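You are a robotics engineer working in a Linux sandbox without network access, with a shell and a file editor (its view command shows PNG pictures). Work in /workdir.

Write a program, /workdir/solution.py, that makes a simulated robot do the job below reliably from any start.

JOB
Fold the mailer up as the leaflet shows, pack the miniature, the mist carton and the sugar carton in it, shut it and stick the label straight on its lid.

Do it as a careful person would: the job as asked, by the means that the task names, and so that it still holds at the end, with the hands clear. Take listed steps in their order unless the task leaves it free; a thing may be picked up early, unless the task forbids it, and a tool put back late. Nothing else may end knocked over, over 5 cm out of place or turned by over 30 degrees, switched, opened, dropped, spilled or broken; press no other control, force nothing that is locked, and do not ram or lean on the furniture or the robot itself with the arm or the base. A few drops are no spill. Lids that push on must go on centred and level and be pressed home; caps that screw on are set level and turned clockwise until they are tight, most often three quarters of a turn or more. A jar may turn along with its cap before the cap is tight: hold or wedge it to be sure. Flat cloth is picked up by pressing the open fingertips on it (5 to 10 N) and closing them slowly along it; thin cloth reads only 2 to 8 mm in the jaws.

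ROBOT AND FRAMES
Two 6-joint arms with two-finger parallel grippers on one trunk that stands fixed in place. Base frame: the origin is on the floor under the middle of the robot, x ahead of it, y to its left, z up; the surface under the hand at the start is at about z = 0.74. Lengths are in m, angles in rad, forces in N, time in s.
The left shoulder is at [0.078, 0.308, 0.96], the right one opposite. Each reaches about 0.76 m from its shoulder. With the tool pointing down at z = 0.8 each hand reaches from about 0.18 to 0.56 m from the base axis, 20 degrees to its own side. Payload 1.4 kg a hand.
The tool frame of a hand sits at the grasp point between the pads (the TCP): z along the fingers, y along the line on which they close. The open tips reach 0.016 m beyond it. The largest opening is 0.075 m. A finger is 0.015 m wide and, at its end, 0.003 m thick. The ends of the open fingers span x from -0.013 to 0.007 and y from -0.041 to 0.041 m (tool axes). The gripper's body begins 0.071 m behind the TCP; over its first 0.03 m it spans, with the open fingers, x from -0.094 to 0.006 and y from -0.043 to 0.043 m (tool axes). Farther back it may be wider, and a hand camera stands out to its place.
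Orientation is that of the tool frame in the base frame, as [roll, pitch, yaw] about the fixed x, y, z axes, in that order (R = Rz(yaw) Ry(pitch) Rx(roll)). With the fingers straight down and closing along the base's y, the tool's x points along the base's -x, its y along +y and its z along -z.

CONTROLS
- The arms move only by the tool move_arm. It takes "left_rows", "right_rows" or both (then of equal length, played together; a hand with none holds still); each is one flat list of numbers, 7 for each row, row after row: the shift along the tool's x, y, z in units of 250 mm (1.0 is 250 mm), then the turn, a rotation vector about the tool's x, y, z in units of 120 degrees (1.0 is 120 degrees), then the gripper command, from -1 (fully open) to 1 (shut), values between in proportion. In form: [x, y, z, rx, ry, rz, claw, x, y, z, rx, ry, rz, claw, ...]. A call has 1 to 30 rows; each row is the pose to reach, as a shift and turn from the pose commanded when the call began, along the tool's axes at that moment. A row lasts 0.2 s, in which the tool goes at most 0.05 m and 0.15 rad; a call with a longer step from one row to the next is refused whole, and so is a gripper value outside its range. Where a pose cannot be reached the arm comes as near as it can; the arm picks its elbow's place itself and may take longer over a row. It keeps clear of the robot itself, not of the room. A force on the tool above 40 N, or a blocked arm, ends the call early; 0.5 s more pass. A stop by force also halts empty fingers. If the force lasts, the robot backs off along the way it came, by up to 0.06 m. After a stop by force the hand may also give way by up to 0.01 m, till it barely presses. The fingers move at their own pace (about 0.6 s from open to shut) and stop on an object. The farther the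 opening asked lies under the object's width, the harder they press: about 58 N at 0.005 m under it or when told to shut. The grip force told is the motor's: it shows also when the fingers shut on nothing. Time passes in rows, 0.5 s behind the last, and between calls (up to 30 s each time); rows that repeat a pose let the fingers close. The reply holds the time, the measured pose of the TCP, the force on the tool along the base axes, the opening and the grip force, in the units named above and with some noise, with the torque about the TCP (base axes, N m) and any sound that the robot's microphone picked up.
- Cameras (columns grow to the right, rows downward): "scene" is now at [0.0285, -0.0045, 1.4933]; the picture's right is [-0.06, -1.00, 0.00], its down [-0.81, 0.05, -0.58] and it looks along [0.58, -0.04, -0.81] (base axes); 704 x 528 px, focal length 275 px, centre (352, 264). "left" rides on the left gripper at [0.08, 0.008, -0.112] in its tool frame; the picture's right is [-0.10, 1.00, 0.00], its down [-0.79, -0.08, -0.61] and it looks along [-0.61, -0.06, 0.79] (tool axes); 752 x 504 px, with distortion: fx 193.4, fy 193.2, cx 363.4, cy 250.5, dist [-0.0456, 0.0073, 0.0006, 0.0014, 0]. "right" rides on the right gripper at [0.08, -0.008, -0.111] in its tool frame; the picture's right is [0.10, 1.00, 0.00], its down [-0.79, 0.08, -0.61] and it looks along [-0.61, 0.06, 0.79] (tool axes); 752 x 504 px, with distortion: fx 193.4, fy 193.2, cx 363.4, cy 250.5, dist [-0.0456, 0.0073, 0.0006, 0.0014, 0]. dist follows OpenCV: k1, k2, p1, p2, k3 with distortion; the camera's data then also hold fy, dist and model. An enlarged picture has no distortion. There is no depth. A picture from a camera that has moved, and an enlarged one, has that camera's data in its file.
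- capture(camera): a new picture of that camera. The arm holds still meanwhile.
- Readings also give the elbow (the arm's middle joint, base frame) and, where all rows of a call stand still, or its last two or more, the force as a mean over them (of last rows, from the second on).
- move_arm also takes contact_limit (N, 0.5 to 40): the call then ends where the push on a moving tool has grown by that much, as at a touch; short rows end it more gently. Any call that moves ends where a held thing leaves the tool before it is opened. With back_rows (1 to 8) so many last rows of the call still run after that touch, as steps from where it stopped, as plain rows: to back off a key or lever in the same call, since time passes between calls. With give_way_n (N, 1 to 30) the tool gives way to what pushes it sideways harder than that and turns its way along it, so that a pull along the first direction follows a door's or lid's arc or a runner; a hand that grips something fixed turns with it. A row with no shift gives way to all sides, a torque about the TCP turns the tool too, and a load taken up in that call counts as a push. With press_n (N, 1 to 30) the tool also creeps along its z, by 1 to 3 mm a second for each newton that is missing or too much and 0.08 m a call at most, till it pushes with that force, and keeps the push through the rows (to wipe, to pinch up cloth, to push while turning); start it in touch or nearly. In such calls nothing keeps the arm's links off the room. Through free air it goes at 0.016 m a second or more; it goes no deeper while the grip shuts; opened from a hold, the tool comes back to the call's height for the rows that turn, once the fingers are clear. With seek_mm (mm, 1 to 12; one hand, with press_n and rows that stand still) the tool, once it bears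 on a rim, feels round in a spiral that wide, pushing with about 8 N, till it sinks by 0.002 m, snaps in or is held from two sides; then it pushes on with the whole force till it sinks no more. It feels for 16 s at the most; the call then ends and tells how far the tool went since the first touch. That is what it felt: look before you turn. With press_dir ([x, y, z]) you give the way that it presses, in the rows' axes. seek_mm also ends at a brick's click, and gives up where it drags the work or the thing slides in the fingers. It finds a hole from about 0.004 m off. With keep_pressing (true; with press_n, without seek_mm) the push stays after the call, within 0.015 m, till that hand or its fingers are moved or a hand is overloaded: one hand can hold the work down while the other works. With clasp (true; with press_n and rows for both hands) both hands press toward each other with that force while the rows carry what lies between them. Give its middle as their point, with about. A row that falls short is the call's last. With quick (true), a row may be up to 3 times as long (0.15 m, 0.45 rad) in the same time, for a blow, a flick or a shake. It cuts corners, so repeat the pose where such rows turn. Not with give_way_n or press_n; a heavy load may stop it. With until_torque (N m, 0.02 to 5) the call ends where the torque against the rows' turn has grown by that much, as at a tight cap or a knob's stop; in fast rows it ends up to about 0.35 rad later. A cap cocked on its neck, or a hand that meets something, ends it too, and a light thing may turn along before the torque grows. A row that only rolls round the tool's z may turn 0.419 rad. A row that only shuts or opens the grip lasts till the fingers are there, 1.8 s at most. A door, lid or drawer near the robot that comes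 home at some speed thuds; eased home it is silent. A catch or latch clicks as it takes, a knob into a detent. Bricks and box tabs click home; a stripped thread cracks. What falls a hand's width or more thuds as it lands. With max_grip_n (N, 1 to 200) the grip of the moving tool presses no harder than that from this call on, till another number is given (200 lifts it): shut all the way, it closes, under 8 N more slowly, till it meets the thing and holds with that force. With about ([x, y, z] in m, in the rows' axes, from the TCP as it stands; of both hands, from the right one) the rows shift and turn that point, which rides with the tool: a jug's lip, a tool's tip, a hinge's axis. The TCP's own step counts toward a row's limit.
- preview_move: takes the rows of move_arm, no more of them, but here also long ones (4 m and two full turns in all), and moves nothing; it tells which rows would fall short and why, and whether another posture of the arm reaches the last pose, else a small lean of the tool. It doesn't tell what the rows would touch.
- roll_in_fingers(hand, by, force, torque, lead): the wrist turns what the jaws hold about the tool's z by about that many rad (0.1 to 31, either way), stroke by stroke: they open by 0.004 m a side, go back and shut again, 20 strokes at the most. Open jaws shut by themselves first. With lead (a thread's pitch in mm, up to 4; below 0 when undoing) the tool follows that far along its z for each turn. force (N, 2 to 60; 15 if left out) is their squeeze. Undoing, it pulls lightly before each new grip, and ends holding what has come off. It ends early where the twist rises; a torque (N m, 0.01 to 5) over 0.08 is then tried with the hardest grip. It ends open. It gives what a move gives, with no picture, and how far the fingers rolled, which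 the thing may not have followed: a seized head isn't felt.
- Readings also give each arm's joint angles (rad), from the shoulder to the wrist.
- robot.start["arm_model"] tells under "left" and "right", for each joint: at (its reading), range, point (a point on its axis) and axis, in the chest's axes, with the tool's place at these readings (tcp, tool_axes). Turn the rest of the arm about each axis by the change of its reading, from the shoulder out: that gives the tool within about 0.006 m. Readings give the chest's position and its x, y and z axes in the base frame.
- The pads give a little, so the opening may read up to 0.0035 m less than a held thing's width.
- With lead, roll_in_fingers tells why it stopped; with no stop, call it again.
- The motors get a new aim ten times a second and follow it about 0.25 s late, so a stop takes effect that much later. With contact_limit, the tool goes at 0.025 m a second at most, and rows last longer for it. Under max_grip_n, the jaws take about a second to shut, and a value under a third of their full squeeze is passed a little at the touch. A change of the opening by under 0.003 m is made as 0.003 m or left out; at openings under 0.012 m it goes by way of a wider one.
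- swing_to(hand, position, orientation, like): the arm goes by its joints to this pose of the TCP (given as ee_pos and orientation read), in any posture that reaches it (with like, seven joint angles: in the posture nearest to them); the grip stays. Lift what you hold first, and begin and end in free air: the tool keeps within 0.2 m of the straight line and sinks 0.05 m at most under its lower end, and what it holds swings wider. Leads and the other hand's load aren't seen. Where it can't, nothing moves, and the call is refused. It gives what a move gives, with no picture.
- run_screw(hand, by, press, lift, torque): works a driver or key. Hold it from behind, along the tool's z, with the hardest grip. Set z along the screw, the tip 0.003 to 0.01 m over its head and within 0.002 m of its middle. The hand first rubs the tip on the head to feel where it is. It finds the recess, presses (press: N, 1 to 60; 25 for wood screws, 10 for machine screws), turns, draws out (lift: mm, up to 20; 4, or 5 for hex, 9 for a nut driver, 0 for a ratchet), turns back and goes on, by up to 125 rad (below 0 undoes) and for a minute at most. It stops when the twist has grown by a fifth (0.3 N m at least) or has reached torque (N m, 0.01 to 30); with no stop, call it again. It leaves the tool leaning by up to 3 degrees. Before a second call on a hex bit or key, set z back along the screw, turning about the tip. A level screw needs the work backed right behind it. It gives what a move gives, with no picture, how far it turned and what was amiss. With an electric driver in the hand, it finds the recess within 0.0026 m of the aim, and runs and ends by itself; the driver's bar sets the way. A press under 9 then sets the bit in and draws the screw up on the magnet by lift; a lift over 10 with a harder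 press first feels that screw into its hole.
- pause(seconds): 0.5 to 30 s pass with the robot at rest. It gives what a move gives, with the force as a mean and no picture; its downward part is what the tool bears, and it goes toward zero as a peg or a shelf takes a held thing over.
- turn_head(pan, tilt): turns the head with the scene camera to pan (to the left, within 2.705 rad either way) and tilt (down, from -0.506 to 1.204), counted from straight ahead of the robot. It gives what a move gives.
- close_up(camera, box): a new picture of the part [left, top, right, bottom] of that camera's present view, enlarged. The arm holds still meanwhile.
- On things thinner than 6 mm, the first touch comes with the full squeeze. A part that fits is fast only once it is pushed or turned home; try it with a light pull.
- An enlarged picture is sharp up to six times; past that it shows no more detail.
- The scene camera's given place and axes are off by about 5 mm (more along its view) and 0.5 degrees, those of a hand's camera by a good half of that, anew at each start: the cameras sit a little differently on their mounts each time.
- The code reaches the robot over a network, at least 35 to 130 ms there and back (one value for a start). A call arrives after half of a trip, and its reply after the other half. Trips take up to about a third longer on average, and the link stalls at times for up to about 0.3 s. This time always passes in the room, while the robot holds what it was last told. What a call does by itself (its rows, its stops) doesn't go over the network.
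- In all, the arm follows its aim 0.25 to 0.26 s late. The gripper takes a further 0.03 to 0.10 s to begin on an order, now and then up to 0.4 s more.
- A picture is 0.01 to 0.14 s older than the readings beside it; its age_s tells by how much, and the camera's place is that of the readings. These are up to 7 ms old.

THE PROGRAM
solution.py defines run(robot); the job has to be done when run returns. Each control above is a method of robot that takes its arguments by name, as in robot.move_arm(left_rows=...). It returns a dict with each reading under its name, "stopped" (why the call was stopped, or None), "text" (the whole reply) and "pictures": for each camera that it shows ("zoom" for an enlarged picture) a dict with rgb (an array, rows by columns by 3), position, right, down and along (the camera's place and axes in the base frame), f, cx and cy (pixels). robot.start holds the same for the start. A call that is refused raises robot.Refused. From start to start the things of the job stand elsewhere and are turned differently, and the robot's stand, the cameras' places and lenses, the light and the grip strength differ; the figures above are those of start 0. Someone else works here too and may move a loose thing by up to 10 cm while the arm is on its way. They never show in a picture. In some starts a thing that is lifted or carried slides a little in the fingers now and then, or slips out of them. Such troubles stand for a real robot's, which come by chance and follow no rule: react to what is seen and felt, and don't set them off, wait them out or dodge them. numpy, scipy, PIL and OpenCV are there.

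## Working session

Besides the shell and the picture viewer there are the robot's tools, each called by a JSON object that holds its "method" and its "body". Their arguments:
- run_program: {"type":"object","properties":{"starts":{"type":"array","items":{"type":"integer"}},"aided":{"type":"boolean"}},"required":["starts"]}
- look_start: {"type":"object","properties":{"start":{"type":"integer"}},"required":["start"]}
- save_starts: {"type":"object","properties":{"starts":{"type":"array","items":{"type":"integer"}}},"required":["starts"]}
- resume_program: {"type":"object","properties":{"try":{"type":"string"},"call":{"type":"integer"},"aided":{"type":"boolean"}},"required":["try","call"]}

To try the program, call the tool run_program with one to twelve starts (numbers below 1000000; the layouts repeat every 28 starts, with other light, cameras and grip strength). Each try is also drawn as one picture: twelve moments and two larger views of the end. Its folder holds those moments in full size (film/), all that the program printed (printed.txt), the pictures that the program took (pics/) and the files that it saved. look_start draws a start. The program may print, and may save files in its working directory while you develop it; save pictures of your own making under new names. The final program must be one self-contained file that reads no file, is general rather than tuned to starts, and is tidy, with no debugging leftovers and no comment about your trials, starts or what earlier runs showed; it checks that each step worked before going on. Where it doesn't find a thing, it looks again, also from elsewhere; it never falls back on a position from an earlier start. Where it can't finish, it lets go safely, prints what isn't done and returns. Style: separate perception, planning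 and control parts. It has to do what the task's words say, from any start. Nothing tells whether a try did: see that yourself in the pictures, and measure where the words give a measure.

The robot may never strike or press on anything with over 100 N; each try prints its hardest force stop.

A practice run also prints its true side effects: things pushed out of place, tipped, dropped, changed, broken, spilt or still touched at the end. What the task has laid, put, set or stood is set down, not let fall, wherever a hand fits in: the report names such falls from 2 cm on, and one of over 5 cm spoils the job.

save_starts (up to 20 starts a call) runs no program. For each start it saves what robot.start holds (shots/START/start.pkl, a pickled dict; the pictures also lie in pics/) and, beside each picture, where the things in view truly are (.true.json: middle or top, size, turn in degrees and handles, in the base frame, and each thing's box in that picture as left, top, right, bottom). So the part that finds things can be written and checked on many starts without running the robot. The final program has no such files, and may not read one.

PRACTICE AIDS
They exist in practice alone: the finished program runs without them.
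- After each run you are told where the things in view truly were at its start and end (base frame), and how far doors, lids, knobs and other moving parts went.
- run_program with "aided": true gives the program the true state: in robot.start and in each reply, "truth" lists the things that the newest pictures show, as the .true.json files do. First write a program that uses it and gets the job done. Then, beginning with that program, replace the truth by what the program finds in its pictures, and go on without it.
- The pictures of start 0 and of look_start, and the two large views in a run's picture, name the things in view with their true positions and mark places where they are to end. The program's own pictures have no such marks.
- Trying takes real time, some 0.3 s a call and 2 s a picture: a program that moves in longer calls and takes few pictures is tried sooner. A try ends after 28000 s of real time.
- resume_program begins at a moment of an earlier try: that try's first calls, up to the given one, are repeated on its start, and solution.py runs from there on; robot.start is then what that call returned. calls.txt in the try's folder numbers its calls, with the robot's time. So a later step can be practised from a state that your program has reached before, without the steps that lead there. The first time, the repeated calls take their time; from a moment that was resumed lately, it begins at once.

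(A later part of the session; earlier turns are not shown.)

```bash
cd /workdir; cp solution.py dev/sol_096.py; cat src/22_plan.py
```

```text
# ----------------------------------------------------------------------------------------------
# Planning: routes for the hands, places for the mailer and the cartons
# ----------------------------------------------------------------------------------------------

# The balls round a hand that the robot keeps off itself: middle and radius (mm), and whether they move with a finger.
HAND_BALLS = np.array([(1, 0, 6, 28, 1), (-5, 8, -34, 33, 1), (2, 20, -61, 26, 1), (-83, 13, -63, 34, 1),
                       (-88, 49, -78, 16, 0), (-9, 26, -66, 33, 0), (91, 0, -123, 31, 0), (-46, 0, -185, 44, 0)])
HEADROOM = 0.015          # between a hand at a carton and the mailer
WEIGHT, DRAG = 10., 4.6   # the push of a hand that drags the mailer: down and along, N
PLACES = flat(*np.array(list(product(np.arange(0.34, 0.49, 0.0125), np.arange(-0.16, 0.17, 0.02), range(-130, -55, 10)))).T)


def parked(model):
    return Aim(model.tool(inverse(model.hand, Frame([0.24, 0.52 * SIDE[model.hand], 1.0], DOWN))[0]), OPEN)


def body_room(model, tool, width):
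    """How far a hand, as the motors read it, is from where the robot stops it before its platform and the arms' feet."""
    middles = HAND_BALLS[:, :3] / 1000 + np.outer(HAND_BALLS[:, 4], width / 2 * BACK)
    x, y, z = np.moveaxis(tool(np.vstack([middles, middles * (1, -1, 1)])), -1, 0)
    platform = np.hypot(np.maximum(x - 0.145, 0), np.maximum(np.abs(z - 0.826) - 0.025, 0))
    foot = np.hypot(x - 0.078, np.abs(y) - 0.308) - 0.042
    return (np.minimum(platform, foot) - np.tile(HAND_BALLS[:, 3], 2) / 1000).min(-1) - model.shyness


def ease(model, aim, frames, table):
    """How much room an arm has for an aim given in these frames: 1 is plenty, 0 is none."""
    tool = frames @ aim.frame
    q, room = model.solve(tool)
    rooms = [room / 0.15]
    if table:
        rooms.append((table.clearance(tool(hand_hull(round(aim.width * 500)))).min(-1) - 0.006) / 0.025)
        rooms.append((table.clearance(model.wrist_motor(q, tool)) - 0.034) / 0.02)
    told = aim.frame
    if aim.push.any():
        usual = flat(0.41, 0., -90.) if frames.p.ndim > 1 else frames
        q = inverse(model.hand, usual @ aim.frame)[0]
        told = usual.inverse() @ forward(model.hand, q + levers(model.hand, q) @ usual.R @ aim.push / STIFFNESS)
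        rooms.append(model.solve(frames @ told)[1] / 0.1)
    margin = 0.0003 * np.linalg.norm(aim.push)
    rooms.append((body_room(model, model.foot(model.x).inverse() @ frames @ told, aim.width) - margin) / 0.022)
    return np.minimum(np.min(rooms, 0), 1.)


def thinned(aims):
    """Those of the aims that differ enough from each other."""
    kept, marks = [], np.zeros((0, 12))
    for aim in aims:
        mark = np.r_[aim.frame(0.1 * np.eye(3)).ravel(), 0.003 * aim.push]
        if np.all(np.abs(marks - mark).max(1) > 0.012):
            kept, marks = kept + [aim], np.vstack([marks, mark])
    return kept


class Demands:
    """The room that a step takes: the hands' aims and the mailer's shape in the mailer's frame, and whether it fetches a carton."""

    def __init__(self, aims, shape, fetches, models, table):
        self.aims, self.shape, self.models, self.table = {hand: thinned(aims[hand]) for hand in HANDS}, shape, models, table
        self.corners, self.fetches = shape.corners, fetches
        low = [aim.frame(np.vstack(hand_pieces(round(aim.width * 500)))) for hand in HANDS for aim in self.aims[hand]]
        points = np.vstack([shape.points, *low])
        self.footprint = np.unique(np.round(points[points[:, 2] < 0.034] * (100, 100, 0)), axis=0) / 100
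        self.costs = self.cost(PLACES)

    def cost(self, frames):
        least = np.minimum(self.table.clearance(frames(self.corners)).min(1) / 0.02,
                           self.table.inside(frames(self.shape.outline('floor'))).min(1) / 0.025)
        least = np.minimum(least, 1.)
        for hand in HANDS:
            for aim in self.aims[hand]:
                left = least > -0.5
                if left.any():
                    least[left] = np.minimum(least[left], ease(self.models[hand], aim, frames[left], self.table))
        askew = ((frames.p[:, 0] - 0.41) / 0.15) ** 2 + ((frames.p[:, 0] - 0.41) / 0.09) ** 6 + (wrap(frames.yaw + 90) / 70) ** 2
        return 6 * (1 - np.maximum(least, -0.5)) ** 3 + 20 * (least < 0) + askew + 6 * self.fetches * np.maximum(frames.p[:, 1], 0)


def plan_places(here, demands, reluctance):
    """A place for the mailer for each of the coming steps: with room to work, and few moves between them."""
    spots = Frame(np.vstack([PLACES.p, [here.p]]), np.concatenate([PLACES.R, [here.R]]))
    ahead = [np.zeros(len(spots.p))]
    for step in demands[::-1]:
        ahead.insert(0, np.r_[step.costs, step.cost(spots[-1:])] + np.minimum(ahead[0], ahead[0].min() + 1.2))
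    places = [here]
    for costs in ahead[:-1]:
        way = np.linalg.norm(spots.p - places[-1].p, axis=1) + np.abs(wrap(spots.yaw - places[-1].yaw)) / 400
        places.append(spots[np.argmin(costs + (way > 1e-6) * (reluctance if len(places) == 1 else 1.) + 2 * way)])
    return places[1:]


def slide_path(box, target, table):
    """Frames that take the mailer to a place, clear of what stands on the table and never far over its edge."""
    points = Mailer(Frame(), box.angles).points[::4]
    middle, turn = points.mean(0) * (1, 1, 0), wrap(target.yaw - box.frame.yaw)
    first, last = box.frame(middle), target(middle)
    share = np.linspace(0, 1, 4 + int(abs(turn) / 6 + np.linalg.norm(last - first) / 0.02))
    best = (-np.inf, None)
    for bow in [np.zeros(3), *lattice((-0.1, -0.12, 0), (0.1, 0.12, 0), 0.025)]:
        for angle in [turn] + [turn - 360 * np.sign(turn)] * int(abs(turn) > 120):
            x, y, _ = (first + share[:, None] * (last - first) + np.minimum(4 * np.minimum(share, 1 - share), 1)[:, None] * bow).T
            path = flat(x, y, box.frame.yaw + share * angle) @ Frame(-middle)
            room = np.minimum(table.clearance(path(points)).min(1), np.minimum(x - table.front, x - 0.25) - 0.04)
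            score = np.mean(np.minimum(room, 0.015) + 3 * np.minimum(room, 0)) - 0.02 * np.linalg.norm(bow) - abs(angle) * 1e-5
            best = max(best, (score, path), key=lambda pair: pair[0])
    return best[1]


def stroke_length(model, aim, path, table):
    """For how many frames of a path a hand can keep an aim; the fraction added tells the room that it has to spare."""
    room = np.min([ease(model, aim, path, table), ease(model, aim.shifted(0.025 * UP), path, table),
                   body_room(model, model.foot(model.x).inverse() @ path @ aim.frame, aim.width) / 0.04,
                   table.inside(path(aim.tips[None]))[:, 0] / 0.04], 0)
    count = np.argmin(np.r_[room > np.clip(room[0] - 0.1, 0.25, 0.55), False])
    return count + 0.45 * room[:max(count, 1)].min()


def slide_grip(obstacles, touches, path):
    """An aim for each hand, in the mailer's frame, with which they can drag it farthest; and how far that is."""
    options, models = {hand: [] for hand in HANDS}, {hand: obstacles[hand].model for hand in HANDS}
    for hand in HANDS:
        for aim in (touch.of(hand) for touch in touches):
            length = stroke_length(models[hand], aim, path, obstacles[hand].table)
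            if length >= 2 and obstacles[hand].clearance(aim.carried(path[0]).shifted(0.02 * UP)) > 0.011:
                options[hand].append((length, aim))

    def merit(pair):
        (a, left), (b, right) = pair
        return min(int(a), int(b)) + 6 * (min(a % 1, 0.3) + min(b % 1, 0.3)) + 4 * min(np.linalg.norm(left.tips - right.tips), 0.3)

    for (a, left), (b, right) in sorted(product(*options.values()), key=merit, reverse=True):
        grip, count = {'left': left, 'right': right}, min(int(a), int(b))
        if np.linalg.norm(left.tips - right.tips) > 0.13:
            bodies = ([np.vstack(models[hand].parts(models[hand].solve(path[k] @ aim.frame)[0], aim.width))
                       for hand, aim in grip.items()] for k in (0, count // 2, count - 1))
            if all(cKDTree(one).query(two, distance_upper_bound=0.1)[0].min() > 0.05 for one, two in bodies):
                return grip, count
    raise Trouble('the hands cannot get at the mailer to move it')


class Obstacles:
    """What one arm, with what it carries, has to keep clear of."""

    def __init__(self, model, table, points, other_arm, cargo=np.zeros((0, 3))):
        self.model, self.table, self.cargo = model, table, cargo
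        self.things, self.other_arm = cKDTree(points), cKDTree(other_arm)

    def clearance(self, aim):
        q, room = self.model.solve(aim.frame)
        body = np.vstack([*self.model.parts(q, aim.width)[1:], aim.frame(self.cargo)])
        return min(self.things.query(body, distance_upper_bound=0.03)[0].min() - 0.002, self.table.clearance(body).min(),
                   self.other_arm.query(body, distance_upper_bound=0.06)[0].min() - 0.02, body[:, 2].min() - TABLE,
                   body_room(self.model, forward(self.model.hand, q), aim.width) + 0.005, 20 * room)

    def headroom(self, aim):
        """How far all but the fingertips stay from the things on the straight way down to an aim."""
        body = np.vstack(self.model.parts(self.model.solve(aim.frame)[0], aim.width)[1:])
        body = body[body[:, 2] > TABLE + 0.045]
        return min(self.things.query(body + up * UP, distance_upper_bound=0.03)[0].min() for up in np.arange(0, 0.16, 0.02))

    def raised(self, aim, way, height):
        """The straight way out of an aim till the fingertips are that high, as far as the arm reaches."""
        line = [aim]
        for distance in steps(0, max(0., TABLE + height - aim.tips[2]) / max(way[2], 0.5), 0.025):
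            if self.model.solve(aim.shifted(distance * way).frame)[1] < 0.04:
                break
            line.append(aim.shifted(distance * way))
        return line

    def swing(self, first, last):
        """The way between two aims on which the joints turn evenly."""
        a, b = (self.model.solve(aim.frame)[0] for aim in (first, last))
        return [Aim(self.model.tool(a + s * (b - a)), first.width + s * (last.width - first.width))
                for s in steps(0, 1, 0.085 / max(np.abs(b - a).max(), 0.085))]

    def route(self, start, target):
        """Aims that lead from one to another without a touch."""
        ends = [(aim.tips, self.clearance(aim)) for aim in (start, target)]

        def spare(aim):
            return self.clearance(aim) - min(0.022, *(room + 0.25 * np.linalg.norm(aim.tips - tips) - 0.004 for tips, room in ends))

        best = (-0.014, None)
        detours = [[]] + [[Aim(Frame([x, y * SIDE[self.model.hand], z], DOWN), start.width)]
                          for x, y, z in ((0.3, 0.3, 0.93), (0.27, 0.2, 0.97), (0.24, 0.5, 0.97))]
        for detour, height, upright in product(detours, (0, 0.05, 0.09, 0.13, 0.18, 0.24), (True, False)):
            out, into = (self.raised(aim, UP if upright else -aim.frame.R[:, 2], height) for aim in (start, target))
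            stops = [out[-1], *detour, into[-1]]
            path = out[1:] + sum(map(self.swing, stops, stops[1:]), []) + into[-2::-1]
            worst = 0.
            for aim in path:
                worst = min(worst, spare(aim))
                if worst <= best[0]:
                    break
            if worst == 0:
                return path
            best = max(best, (worst, path), key=lambda pair: pair[0])
        if best[1] is None:
            if globals().get('WHY'): WHY(self, start, target)  # DEV
            raise Trouble(f'the {self.model.hand} hand finds no free way')
        return best[1]


def jaw_room(size):
    return min(75., 1000 * size[1] + 24)


def choose_grasp(obstacles, carton, leans=(0, 10, 20, 30, 38)):
    """The carton's frame, turned the way the hand takes it, and the hand's lean; or None."""
    best = (0., None)
    for lean, flip in product(leans, (0, 180)):
        frame = carton.frame @ Frame(R=rz(flip))
        aims = [round_carton(carton.size, lean, jaw_room(carton.size), up) for up in (0, 45)]
        room = min(ease(obstacles.model, aim, frame, obstacles.table) for aim in aims)
        if room > 0.42 and obstacles.headroom(aims[0].carried(frame)) > HEADROOM:
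            room = min(room, 0.6, obstacles.clearance(aims[0].carried(frame)) / 0.006)
            best = max(best, (room - lean / 300, (frame, lean)), key=lambda pair: pair[0])
    return best[1]


def choose_drag(obstacles, carton):
    """A touch on a carton that cannot be taken where it lies, and the shift after which it can; or None."""
    table, model = obstacles.table, obstacles.model
    top = 1000 * carton.frame(carton.size * UP)
    ways = [pose(top, (lean * cos(side), lean * sin(side)), camera) for lean, side, camera in product((15, 35), *[range(0, 360, 45)] * 2)]
    touch = max(ways, key=lambda aim: min(
        obstacles.headroom(aim) / 0.04, *(ease(model, aim.shifted(up * UP), Frame(), table) for up in (0, 0.025))))
    gap = min(0.006, obstacles.things.query(carton.points)[0].min() - 0.001)
    for length, heading in product((0.04, 0.07, 0.1, 0.15), range(0, 360, 20)):
        shift = length * vec(cos(heading), sin(heading), 0)
        swept = np.vstack([carton.points + s * shift for s in steps(0, 1.1, 0.2)])
        if min(obstacles.things.query(swept)[0].min() - gap, table.clearance(swept).min(), table.inside(carton.frame.p + shift) - 0.03) > 0:
            free = all(obstacles.headroom(touch.shifted(s * shift)) > HEADROOM for s in (0, 0.3, 0.6, 1))
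            if free and all(choose_grasp(obstacles, Block(Frame(s * shift) @ carton.frame, carton.size)) for s in (0.7, 1)):
                return touch, shift
    return None


def within_reach(obstacles, carton):
    return bool(choose_grasp(obstacles, carton) or choose_drag(obstacles, carton))


def free_spot(obstacles, carton, lean, busy):
    """Where a carton, held with that lean, can be set down away from the busy part of the table; or None."""
    table, model = obstacles.table, obstacles.model
    spots = flat(*np.array(list(product(np.arange(0.2, 0.6, 0.015), np.arange(0.1, 0.66, 0.015), range(0, 360, 30)))).T)
    outline = lattice(carton.size * (-0.5, -0.5, 0), carton.size * (0.5, 0.5, 0), 0.025)
    spots = spots[np.minimum(table.inside(spots(outline)) - 0.008, table.clearance(spots(outline)) - 0.03).min(1) > 0]
    for aim in (round_carton(carton.size, angle, jaw_room(carton.size), up) for angle in {0, lean} for up in (0, 45)):
        spots = spots[ease(model, aim, spots, table) > 0.6]
    apart = cKDTree(busy[:, :2]).query(spots(outline)[..., :2], distance_upper_bound=0.045)[0].min(1)
    way = np.linalg.norm(spots.p - carton.frame.p, axis=1) + np.abs(wrap(spots.yaw - carton.frame.yaw)) / 2000
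    for k in np.argsort(0.04 * way - np.minimum(apart, 0.04))[:300]:
        aim = round_carton(carton.size, lean, jaw_room(carton.size)).carried(spots[k])
        if apart[k] > 0.02 and obstacles.clearance(aim) > 0.004 and obstacles.headroom(aim) > HEADROOM + 0.012:
            return spots[k]
    return None
```

```bash
cd /workdir && cat src/05_model.py; sed -n 1,110p src/42_cartons.py
```

```text
# ----------------------------------------------------------------------------------------------
# The mailer and the hands as shapes
# ----------------------------------------------------------------------------------------------

def mirrored(half):
    return half + [(-x, y) for x, y in half[::-1]]


def panel_table():
    """Each panel's parent, a point of its crease, the way it runs from there, and its outline (mm, lying flat)."""
    table = {
        'floor': (None, (0, 0), (0, 1), mirrored([(93.3, -46.5), (93.3, 46.5)])),
        'front': ('floor', (0, -46.5), (0, -1),
                  mirrored([(3, -102.3), (9, -106.5), (11, -113), (90.5, -113), (90.5, -46.5)])),
        'back': ('floor', (0, 46.5), (0, 1), mirrored([(90.5, 46.5), (90.5, 113.5)])),
        'lid': ('back', (0, 113.5), (0, 1), mirrored([(82.7, 113.5), (82.7, 203.4)])),
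        'flap': ('lid', (0, 203.4), (0, 1), mirrored([(78, 203.4), (78, 241), (76, 250), (71, 258), (63, 263), (54, 265)]))}
    ear = [(90, 50), (128, 50), (132, 54), (132, 95.3), (107, 110.5), (90, 111.5)]
    for side, s in (('L', -1), ('R', 1)):
        for name, parent, crease, outline in (
                ('front ear', 'front', 90, [(x, -y) for x, y in ear[::-1]]),
                ('back ear', 'back', 90, ear),
                ('outer', 'floor', 93.3, [(93.3, -48), (160.4, -48), (160.4, 48), (93.3, 48)]),
                ('top', 'outer' + side, 160.4, [(160.4, -44.3), (167.3, -44.2), (167.3, 44.2), (160.4, 44.3)]),
                ('inner', 'top' + side, 167.3, [(167.3, -44.2), (231.5, -41), (231.5, 41), (167.3, 44.2)]),
                ('wing', 'lid', 82.4, [(82.4, 116), (92, 117), (102, 120.3), (112, 126), (122, 133.8), (131, 142.5),
                                       (139.7, 153.5), (139.7, 176.5), (82.4, 196.5)])):
            table[name + side] = (parent, (s * crease, 0), (s, 0), [(s * x, y) for x, y in outline[::s]])
    return {name: (parent, mm(*crease, 1.5), vec(*way, 0), np.array([(x, y, 1.5) for x, y in outline]) / 1000)
            for name, (parent, crease, way, outline) in table.items()}


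def lattice(low, high, step):
    axes = [np.linspace(a, b, max(2, int(np.ceil((b - a) / step)) + 1) if b > a else 1) for a, b in zip(low, high)]
    return np.stack(np.meshgrid(*axes), -1).reshape(-1, 3)


def filled(polygon, step):
    """Points all over a level polygon."""
    border = np.float32(1000 * polygon[:, :2])
    inside = [p for p in lattice(polygon.min(0), polygon.max(0), step)
              if cv2.pointPolygonTest(border, (1000 * p[0], 1000 * p[1]), True) > -0.1]
    return np.vstack([polygon, inside])


PANELS = panel_table()
PANEL_POINTS = {name: filled(panel[3], 0.009) for name, panel in PANELS.items()}


class Mailer:
    """The floor's frame on the table and how far each crease is folded (degrees)."""

    def __init__(self, frame, angles=None):
        self.frame, self.angles = frame, {**dict.fromkeys(list(PANELS)[1:], 0.), **(angles or {})}
        self.places = {'floor': frame}

    def folded(self, **angles):
        return Mailer(self.frame, {**self.angles, **angles})

    @property
    def shut(self):
        return self.angles['lid'] > 75

    @property
    def stands_open(self):
        return self.angles['innerL'] > 60 and not self.shut

    @property
    def loose(self):
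        """The creases that nothing holds at a known angle."""
        if self.angles['innerL'] > 60:
            return [] if self.shut else ['lid'] + [name for name in ('flap', 'wingL', 'wingR') if self.angles[name] > 20]
        return [name for name, angle in self.angles.items() if max(angle, self.angles.get(PANELS[name][0], 0)) > 20]

    def place(self, name):
        """What carries a panel from the flat blank's axes to where it is."""
        if name not in self.places:
            parent, crease, way, _ = PANELS[name]
            turn = rotv(np.radians(self.angles[name]) * vec(way[1], -way[0], 0))
            self.places[name] = self.place(parent) @ Frame(crease - turn @ crease, turn)
        return self.places[name]

    def outline(self, name):
        return self.place(name)(PANELS[name][3])

    @property
    def corners(self):
        return np.vstack([self.outline(name) for name in PANELS])

    @property
    def points(self):
        return np.vstack([self.place(name)(points) for name, points in PANEL_POINTS.items()])


CARTONS = {'miniature': mm(98, 48, 20), 'mist carton': mm(98, 30, 17), 'sugar carton': mm(70, 50, 16)}
LABEL, FEEDER = mm(48, 66, 0), mm(120, 118, 75)


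class Block:
    """A box that stands level; its frame lies in the middle of its foot."""

    def __init__(self, frame, size):
        self.frame, self.size = frame, np.array(size, float)

    @property
    def corners(self):
        return self.frame(lattice((-0.5, -0.5, 0), (0.5, 0.5, 1), 1) * self.size)

    @property
    def points(self):
        return self.frame(lattice(self.size * (-0.5, -0.5, 0), self.size * (0.5, 0.5, 1), 0.009))

    def distance(self, points):
        """How far points are from it; negative inside."""
        beyond = np.abs(self.frame.inverse()(points) - self.size * (0, 0, 0.5)) - self.size / 2
        beyond[..., 2] = points[..., 2] - self.frame.p[2] - self.size[2]
        return np.linalg.norm(np.maximum(beyond, 0), axis=-1) + np.minimum(beyond.max(-1), 0)


def feeder_under(label):
    return Block(label @ Frame(vec(0, 0.05, -FEEDER[2])), FEEDER)


class Table:
    """The table's front and left edges, and what stands on it: the feeder, and the leaflet or the wall behind."""

    ACROSS = np.arange(-0.75, 0.75, 0.005)

    def __init__(self, front, left, far, feeder):
        self.front, self.left, self.feeder = front, left, feeder
        far = np.where(self.ACROSS < left - 0.02, far, np.interp(left - 0.02, self.ACROSS, far))
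        self.far = grey_erosion(far, structure=-3 * np.abs(np.arange(-0.1, 0.101, 0.005)))

    def inside(self, points):
        """How far points lie inside the edges."""
        return np.minimum(points[..., 0] - self.front, self.left - points[..., 1])

    def clearance(self, points):
        """How far points are from what stands on the table."""
        behind = np.interp(points[..., 1], self.ACROSS, self.far) + 0.15 * (points[..., 2] - TABLE) - points[..., 0]
        return np.minimum(behind, self.feeder.distance(points))


# Height over the fingertip, the finger's two edges (tool x) and its thickness there, in mm.
FINGER = np.array([(0, -6, 4, 2.5), (4, -11, 6, 3), (16, -22, 6, 4.5), (28, -34, 6, 6), (48, -58, 6, 14), (60, -78, 6, 19),
                   (68, -98, 6, 22), (86, -98, 6, 22)]) / 1000


@lru_cache(maxsize=None)
def hand_pieces(half_opening):
    """Points on the fingers, the body, the motor, the camera and its stalk in the tool's frame (opening in mm)."""
    finger = []
    for up in np.r_[0:0.03:0.005, 0.03:0.087:0.008]:
        a, b, thick = (np.interp(up, FINGER[:, 0], FINGER[:, k]) for k in (1, 2, 3))
        finger += [(x, half_opening / 1000 + t, TIP - up) for x in np.linspace(a, b, 2 + int((b - a) / 0.014)) for t in (0, thick)]
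    motor = [(-0.044 + 0.03 * cos(a), 0.03 * sin(a), z) for a in range(0, 360, 45) for z in np.arange(-0.2, -0.095, 0.02)]
    return [np.array(finger), finger * vec(1, -1, 1), lattice(mm(-94, -43, -100), mm(6, 43, -71), 0.018), np.array(motor),
            lattice(mm(62, -26, -140), mm(104, 26, -100), 0.02), lattice(mm(-15, -8, -140), mm(75, 8, -125), 0.02)]


@lru_cache(maxsize=None)
def hand_hull(half_opening):
    points = np.vstack(hand_pieces(half_opening))
    return points[ConvexHull(points).vertices]


# ----------------------------------------------------------------------------------------------
# Control: the cartons and the label
# ----------------------------------------------------------------------------------------------

CARTON_GRIP = 6.   # N
CARRY_HEIGHT = 45.


class Cargo(Block):
    """A carton in the jaws, in the tool's frame: which it is, how it lay and with what lean it was taken."""

    def __init__(self, name, source, lean):
        super().__init__(round_carton(source.size, lean, 0).frame.inverse(), source.size)
        self.name, self.source, self.lean = name, source, lean


def drag_carton(job, name):
    """Draw a carton with the fingertips to where the hand can take it."""
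    carton, hand = job.cartons[name], job.hands[0].within(Frame())
    drag = choose_drag(job.obstacles('left', without=name), carton)
    if drag is None:
        raise Trouble(f'the {name} lies out of reach')
    touch, shift = drag
    hand.reach(touch.shifted(0.025 * UP))
    hand.go(touch, touch.pushing(-3 * UP), speed=0.04)
    hand.go(touch.shifted(shift).pushing(unit(shift) - 3 * UP), speed=0.03)
    hand.lift_off()


def take_carton(job, name):
    """Pick a carton up with the left hand. Where its camera and the head's disagree, the head looks again and then decides."""
    hand, doubted = job.hands[0], None
    for _ in range(6):
        hand.park()
        carton = job.locate(name)
        grasp = choose_grasp(job.obstacles('left', without=name), carton)
        if grasp is None:
            drag_carton(job, name)
            continue
        frame, lean = grasp
        size, room, width = carton.size, jaw_room(carton.size), 1000 * carton.size[1]
        hand.within(frame).reach(round_carton(size, lean, room, 35))
        seen = job.locate_from_hand(name)
        job.note(f'take {name} lean {lean} ' + ('unseen' if seen is None else str(np.round(frame.inverse()(seen.frame.p) * 1000))))
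        if seen is None or np.linalg.norm(seen.frame.p - frame.p) > 0.02:
            if doubted is None or np.linalg.norm(doubted - frame.p) > 0.008:
                doubted = frame.p
                continue
            seen = carton
        taker = hand.within(Frame(seen.frame.p, rz(frame.yaw + wrap(seen.frame.yaw - frame.yaw, 180))))
        taker.go(round_carton(size, lean, room, 18), speed=0.08)
        taker.settle()
        taker.go(round_carton(size, lean, room), speed=0.06)
        taker.go(round_carton(size, lean, width + 4), *[round_carton(size, lean, width - 16)] * 3, speed=0.06, max_grip_n=CARTON_GRIP)
        if hand.holds(width):
            taker.go(round_carton(size, lean, width - 16, CARRY_HEIGHT - 10), speed=0.08)
        if hand.holds(width):
            job.held['left'] = Cargo(name, Block(taker.frame, size), lean)
            del job.cartons[name]
            return job.held['left']
        taker.go(taker.aim.opened(room), round_carton(size, lean, room, 35), speed=0.08)
    raise Trouble(f'the {name} cannot be picked up')


def set_down(hand, size, lean, base, room):
    """Lower the held carton onto what lies under it, and let go."""
    width = 1000 * size[1]
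    hand.settle()
    if not hand.holds(width):
        raise Trouble('the carton has slipped out of the fingers')
    hand.go(round_carton(size, lean, width - 16, base + 3), speed=0.05)
    hand.go(round_carton(size, lean, room, base + 3), speed=0.05)
    hand.go(round_carton(size, lean, room, base + 4), max_grip_n=200)
    hand.job.held.clear()


def put_down(job, frame):
    hand, cargo = job.hands[0].within(frame), job.held['left']
    hand.reach(round_carton(cargo.size, cargo.lean, 1000 * cargo.size[1] - 16, CARRY_HEIGHT - 10))
    set_down(hand, cargo.size, cargo.lean, 0, jaw_room(cargo.size))
    job.cartons[cargo.name] = Block(frame, cargo.size)
    hand.go(round_carton(cargo.size, cargo.lean, jaw_room(cargo.size), 35))
    hand.park()
    job.note(f'aside {cargo.name} {frame.p.round(3)} {frame.yaw:.0f}')


def put_aside(job, name, zones, open_mailer):
    """Put a carton outside the first of these zones that leaves room, where the open mailer will not be in the way of taking it."""
    cargo = take_carton(job, name)
    obstacles = job.obstacles('left', carrying=False, also=open_mailer)
    for zone in zones:
        spot = free_spot(obstacles, cargo.source, cargo.lean, np.vstack([zone, *(other.points for other in job.cartons.values())]))
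        if spot:
            put_down(job, spot)
            return
    raise Trouble(f'there is no room for the {name}')


def lay_in(hand, size, lean, base):
    """Carry the held carton over the left wall and lay it in the middle, at that height (mm)."""
    width = 1000 * size[1]
    over = round_carton(size, lean, width - 16, 82)
    hand.reach(round_carton(size, lean, width - 16, CARRY_HEIGHT).shifted(mm(185, -12, 0)))
    hand.go(over.shifted(mm(170, -12, 0)), over.shifted(mm(60, -6, 0)), over.shifted(mm(0, 2, 0)), speed=0.15)
    hand.job.note('over', hand)
    set_down(hand, size, lean, base, width + 6)
    hand.job.note('open', hand)
    out = round_carton(size, lean, width + 6, 85)
```

View /workdir/runs/096_start288/film.png

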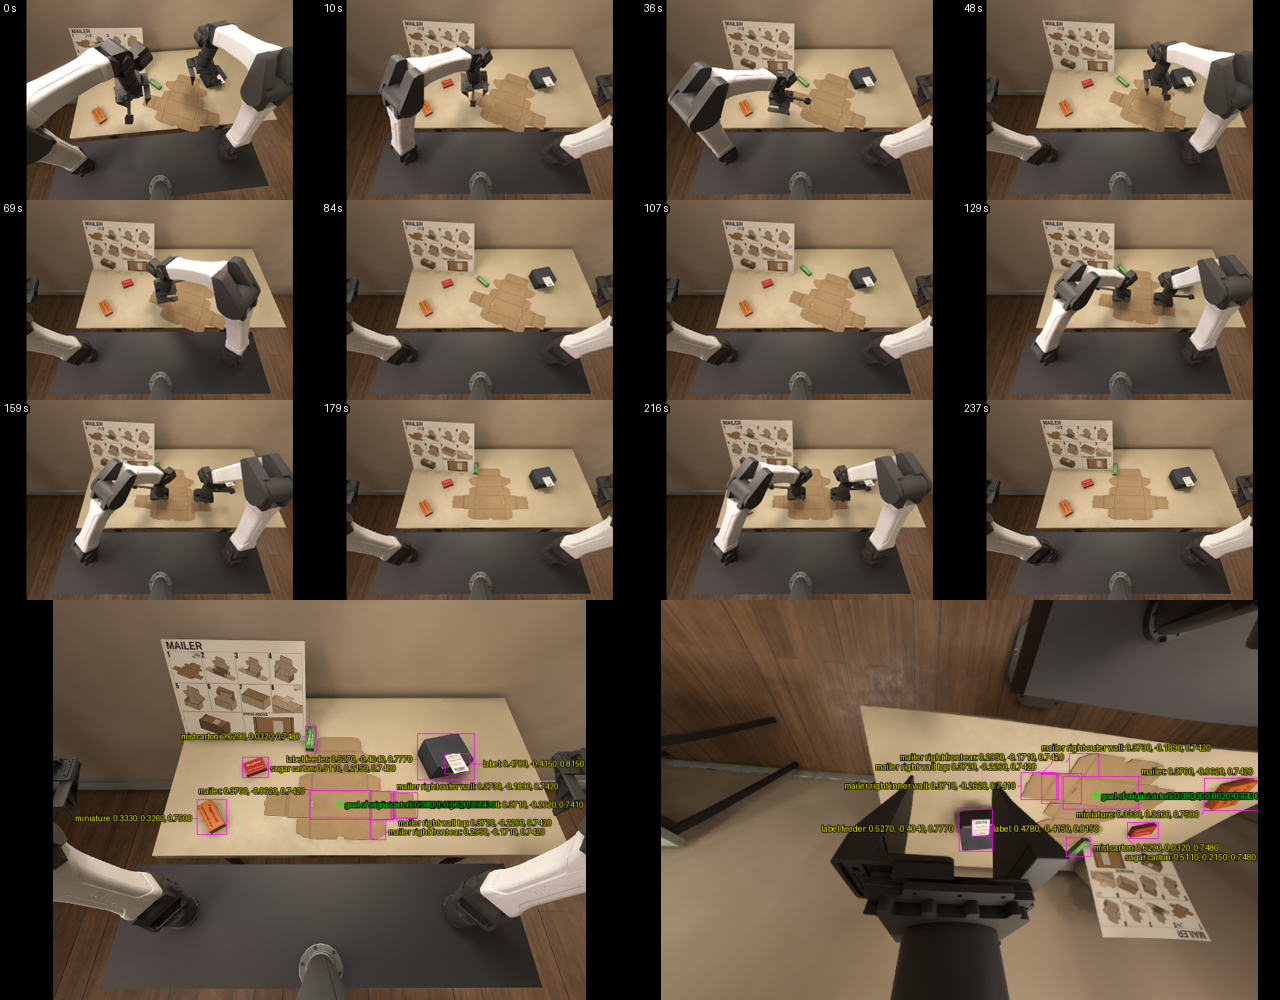

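View /workdir/runs/096_start291/film.png

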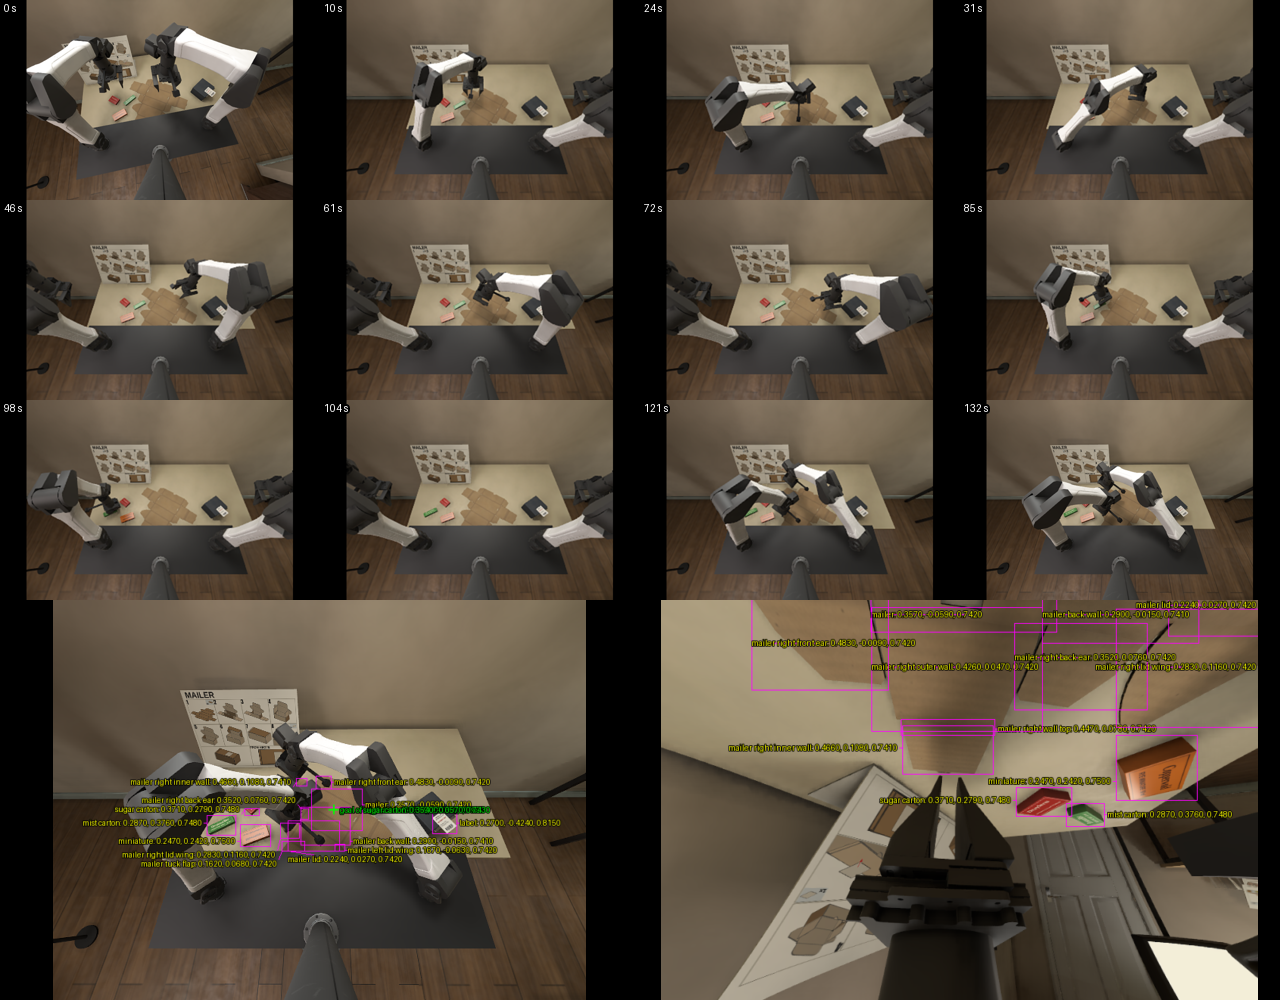

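```bash
cd /workdir && ls runs/096_start288 runs/096_start288/pics | head -80; sed -n 75,110p runs/096_start288/calls.txt | cut -c1-160; cat src/30_rig.py
```

```text
runs/096_start288:
calls.txt
film
film.png
pics
printed.txt
solution.py

runs/096_start288/pics:
000_left.json
000_left.png
000_right.json
000_right.png
000_scene.json
000_scene.png
004_scene.json
004_scene.png
005_zoom.json
005_zoom.png
006_zoom.json
006_zoom.png
007_zoom.json
007_zoom.png
008_zoom.json
008_zoom.png
009_zoom.json
009_zoom.png
013_left.json
013_left.png
016_left.json
016_left.png
020_left.json
020_left.png
023_left.json
023_left.png
027_left.json
027_left.png
030_left.json
030_left.png
034_left.json
034_left.png
042_right.json
042_right.png
046_right.json
046_right.png
050_right.json
050_right.png
053_right.json
053_right.png
057_right.json
057_right.png
060_right.json
060_right.png
064_right.json
064_right.png
067_right.json
067_right.png
071_right.json
071_right.png
075_zoom.json
075_zoom.png
076_zoom.json
076_zoom.png
077_zoom.json
077_zoom.png
078_zoom.json
078_zoom.png
092_zoom.json
092_zoom.png
095_zoom.json
095_zoom.png
096_zoom.json
096_zoom.png
100_zoom.json
100_zoom.png
103_zoom.json
103_zoom.png
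123_zoom.json
123_zoom.png
126_zoom.json
75 101.2 s move_arm
76 101.4 s preview_move
77 106.6 s move_arm
78 106.7 s close_up
79 107.5 s preview_move
80 108.3 s move_arm
81 108.4 s close_up
82 108.7 s close_up
83 110.7 s preview_move
84 116.7 s move_arm
85 116.8 s close_up
86 117.0 s preview_move
87 120.0 s move_arm
88 120.2 s close_up
89 120.5 s preview_move
90 122.5 s move_arm
91 122.7 s preview_move
92 129.4 s move_arm
93 129.5 s preview_move
94 132.3 s move_arm
95 132.4 s preview_move
96 133.2 s move_arm
97 133.3 s preview_move
98 134.2 s move_arm
99 134.3 s preview_move
100 136.9 s move_arm
101 137.0 s preview_move
102 141.1 s move_arm
103 141.2 s preview_move
104 147.0 s move_arm
105 147.1 s close_up
106 148.8 s preview_move
107 153.0 s move_arm
108 153.1 s close_up
109 153.4 s preview_move
110 158.8 s move_arm


# ----------------------------------------------------------------------------------------------
# Control
# ----------------------------------------------------------------------------------------------

FRICTION = vec(.0045, .012, .0095, .007, .0075, .006)   # how far each joint stays behind its command, rad
BACKLASH = vec(.003, .0007, .0007, .0009, .0026, .002)


class Arm:
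    """One arm's state: what it was told, and what that takes to overcome friction."""

    def __init__(self, hand, reply):
        self.hand, self.model = hand, ArmModel(hand)
        self.read(reply)
        self.lash = np.zeros(6)
        self.restart(Aim(self.reading, self.width))

    def read(self, reply):
        angles = reply[self.hand + '_orientation']
        self.reading = Frame(reply[self.hand + '_ee_pos'], Rotation.from_euler('xyz', angles).as_matrix())
        self.q = inverse(self.hand, self.reading)[0]
        self.width = reply[self.hand + '_gripper_width']
        self.force = vec(*reply[self.hand + '_contact_force'])

    def restart(self, command):
        self.command, self.goal, self.lead = command, self.q, np.zeros(6)
        self.aim = Aim(self.tool, command.width)

    @property
    def true_q(self):
        return self.q - self.lash

    @property
    def tool(self):
        return self.model.tool(self.true_q)

    @property
    def lag(self):
        """How far the fingertips are from their aim."""
        return self.aim.tips - self.tool(vec(0, 0, TIP))

    @property
    def lacking(self):
        """The further push that would bring the fingertips to their aim."""
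        arms = levers(self.hand, self.q)
        return np.linalg.solve(arms.T @ (arms / STIFFNESS[:, None]), self.lag)

    @property
    def parts(self):
        return self.model.parts(self.true_q, self.width)

    def refit(self, sights):
        fit_arm(self.model, sights)
        self.aim = Aim(self.model.tool(self.goal), self.aim.width)

    def shift(self, height):
        self.model.x = self.model.x + height * np.eye(len(self.model.x))[2]
        self.aim = self.aim.shifted(height * UP)

    def advance(self, aim):
        """Carry the plan on to an aim; gives what the motors have to be told for it."""
        goal, _ = self.model.solve(aim.frame)
        joints = chain(self.hand, goal)[1]
        friction = FRICTION + vec(0, 0.019, 0, 0, 0, 0) * (np.linalg.norm(joints[4] - joints[0]) - 0.35)
        limit = np.maximum(friction, np.abs(self.lead) - np.abs(goal - self.goal))
        self.lead = np.clip(self.lead + 3 * (goal - self.goal), -limit, limit)
        self.lash = np.clip(self.lash + (goal - self.goal), -BACKLASH, BACKLASH)
        self.goal, self.aim = goal, aim
        give = levers(self.hand, goal) @ aim.push / STIFFNESS
        for share in np.linspace(1, 0, 21):
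            told = forward(self.hand, np.clip(goal + self.lead + self.lash + share * give, Q_LO + 0.01, Q_HI - 0.01))
            if body_room(self.model, told, aim.width) > 0.003:
                break
        return Aim(told, aim.width)

    def rows(self, commands):
        """move_arm's rows for these commands."""
        rows, origin = [], self.command.frame.inverse()
        for command in commands:
            step = origin @ command.frame
            rows += [*(step.p / 0.25), *(logv(step.R) / np.radians(120)), np.clip(1 - 2 * command.width / OPEN, -1, 1)]
        return [float(v) for v in rows]


def cut(here, plans, shift, turn, jaw):
    """Cut the hands' lists of aims into steps of limited size; the k-th aims of both are reached together."""
    paths = {hand: [] for hand in plans}
    for k in range(max(map(len, plans.values()))):
        there = {hand: plan[k] if k < len(plan) and plan[k] else here[hand] for hand, plan in plans.items()}
        count = 1
        for hand in plans:
            step = here[hand].frame.inverse() @ there[hand].frame
            count = max(count, np.linalg.norm(step.p) / shift, np.linalg.norm(logv(step.R)) / turn,
                        abs(there[hand].width - here[hand].width) / jaw,
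                        np.linalg.norm(there[hand].push - here[hand].push) / 2.5)
        count = int(np.ceil(count - 1e-6))
        for hand in plans:
            paths[hand] += [here[hand].toward(there[hand], (i + 1) / count) for i in range(count)]
        here = there
    return paths


class Rig:
    """The robot, moved and read in the table's frame."""

    def __init__(self, robot):
        self.robot, self.reply = robot, robot.start
        self.arms = {hand: Arm(hand, robot.start) for hand in HANDS}
        self.eye_error = Frame()
        self.overview = None
        self.brace = None   # the hand that holds the mailer down and pushes against the other
        self.clicks = 0

    def take(self, reply):
        self.reply = reply
        self.clicks += 'click' in reply['text'].partition('heard')[2]
        for arm in self.arms.values():
            arm.read(reply)

    def move(self, speed=0.12, options=None, **plans):
        """Take the hands through their lists of aims. A stop drops both hands' pushes, which are taken up again."""
        for hand, other in zip(HANDS, HANDS[::-1]):
            held = self.arms[hand].aim
            if hand == self.brace and hand not in plans:
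                plans[hand] = [held.pushing(held.push * UP - aim.push * (0.5, 0.5, 0)) for aim in plans[other]]
        for _ in range(8):
            paths = cut({hand: self.arms[hand].aim for hand in plans}, plans, 0.2 * speed, min(0.12, 0.04 + 0.6 * speed), 0.026)
            for hand, path in paths.items():
                rooms = [self.arms[hand].model.solve(aim.frame)[1] for aim in path]
                if min(rooms) < 0:
                    raise Trouble(f'the {hand} hand cannot reach {np.round(path[np.argmin(rooms)].frame.p, 3)}')
            pressing = {hand: [arm.aim] for hand, arm in self.arms.items() if hand not in plans and arm.aim.push.any()}
            plans = self.play(paths, options or {})
            if not plans:
                return
            if 'left the tool' not in self.reply['stopped']:
                break
            if pressing:
                self.move(0.06, **pressing)
        raise Trouble(f"a move was stopped ({self.reply['stopped']})")

    def play(self, paths, options):
        """Send the rows for these paths; gives what a stop has left of them."""
        commands = {hand: [self.arms[hand].advance(aim) for aim in path] for hand, path in paths.items()}
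        commands = cut({hand: self.arms[hand].command for hand in paths}, commands, 0.049, 0.148, OPEN)
        first, count = 0, len(next(iter(commands.values())))
        while first < count:
            batch = self.approved({hand: part[first:first + 30] for hand, part in commands.items()})
            self.take(self.robot.move_arm(**self.rows(batch), **options))
            if self.reply['stopped']:
                row = re.search(r'row (\d+)', self.reply['stopped'])
                done = min(first + (int(row[1]) - 1 if row else 0), count - 1)
                for hand, arm in self.arms.items():
                    arm.restart(Aim(arm.reading, (commands[hand][done] if hand in paths else arm.command).width))
                return {hand: path[done * len(path) // count:] for hand, path in paths.items()}
            for hand, part in batch.items():
                self.arms[hand].command = part[-1]
            first += len(part)
        return None

    def rows(self, batch):
        return {hand + '_rows': self.arms[hand].rows(part) for hand, part in batch.items()}

    def approved(self, batch):
        """As many of these commands as the robot can follow. It judges by the jaws' present opening, so the rest may do later."""
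        while all(batch.values()):
            verdict = self.robot.preview_move(**self.rows(batch))['text']
            if 'fall short' not in verdict:
                return batch
            size = max(int(re.search(r'row (\d+)', verdict)[1]) - 2, 0)
            batch = {hand: part[:size] for hand, part in batch.items()}
        for hand in batch:
            arm = self.arms[hand]
            arm.restart(arm.command)
            if f'{hand} hand would' in verdict and 'body' in verdict:
                arm.model.shyness = min(arm.model.shyness + 0.006, 0.018)
        raise Trouble(verdict)

    def settle(self, *hands, tolerance=0.0012, tries=2):
        """Take out what friction has left between a free hand and its aim."""
        for _ in range(tries):
            off = [h for h in hands if np.linalg.norm(self.arms[h].tool.p - self.arms[h].aim.frame.p) > tolerance]
            if not off:
                return
            for hand in off:
                arm = self.arms[hand]
                error = arm.goal - arm.true_q
                reverse = (error * arm.lead < 0) & (np.abs(error) > 0.002)
                arm.lead = np.where(reverse, np.sign(error) * 0.85 * FRICTION, arm.lead + error)
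            self.play({hand: [self.arms[hand].aim] for hand in off}, {})

    def look(self, point=None, size=None):
        """A picture from the head camera: all of it, or enlarged to show size (m, top to bottom) round a point."""
        if point is None:
            view = self.overview = View(self.robot.capture(camera='scene')['pictures']['scene'])
        else:
            whole = self.overview
            radius = max(size / 2 * whole.f[0] / ((point - whole.frame.p) @ whole.frame.R[:, 2]), 30) * vec(4 / 3, 1)
            radius = np.minimum(radius, whole.size / 2)
            middle = np.clip(whole.project(point), radius, whole.size - radius)
            box = [int(round(v)) for v in (*(middle - radius), *(middle + radius))]
            view = View(self.robot.close_up(camera='scene', box=box)['pictures']['zoom'])
        view.frame = self.eye_error @ view.frame
        return view

    def hand_view(self, hand):
        """A picture from a hand's camera, and that camera's mount on the tool."""
        arm = self.arms[hand]
        view = View(self.robot.capture(camera=hand)['pictures'][hand])
        mount = arm.reading.inverse() @ view.frame
        view.frame = arm.model.camera(arm.true_q, mount)
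        return view, mount
```

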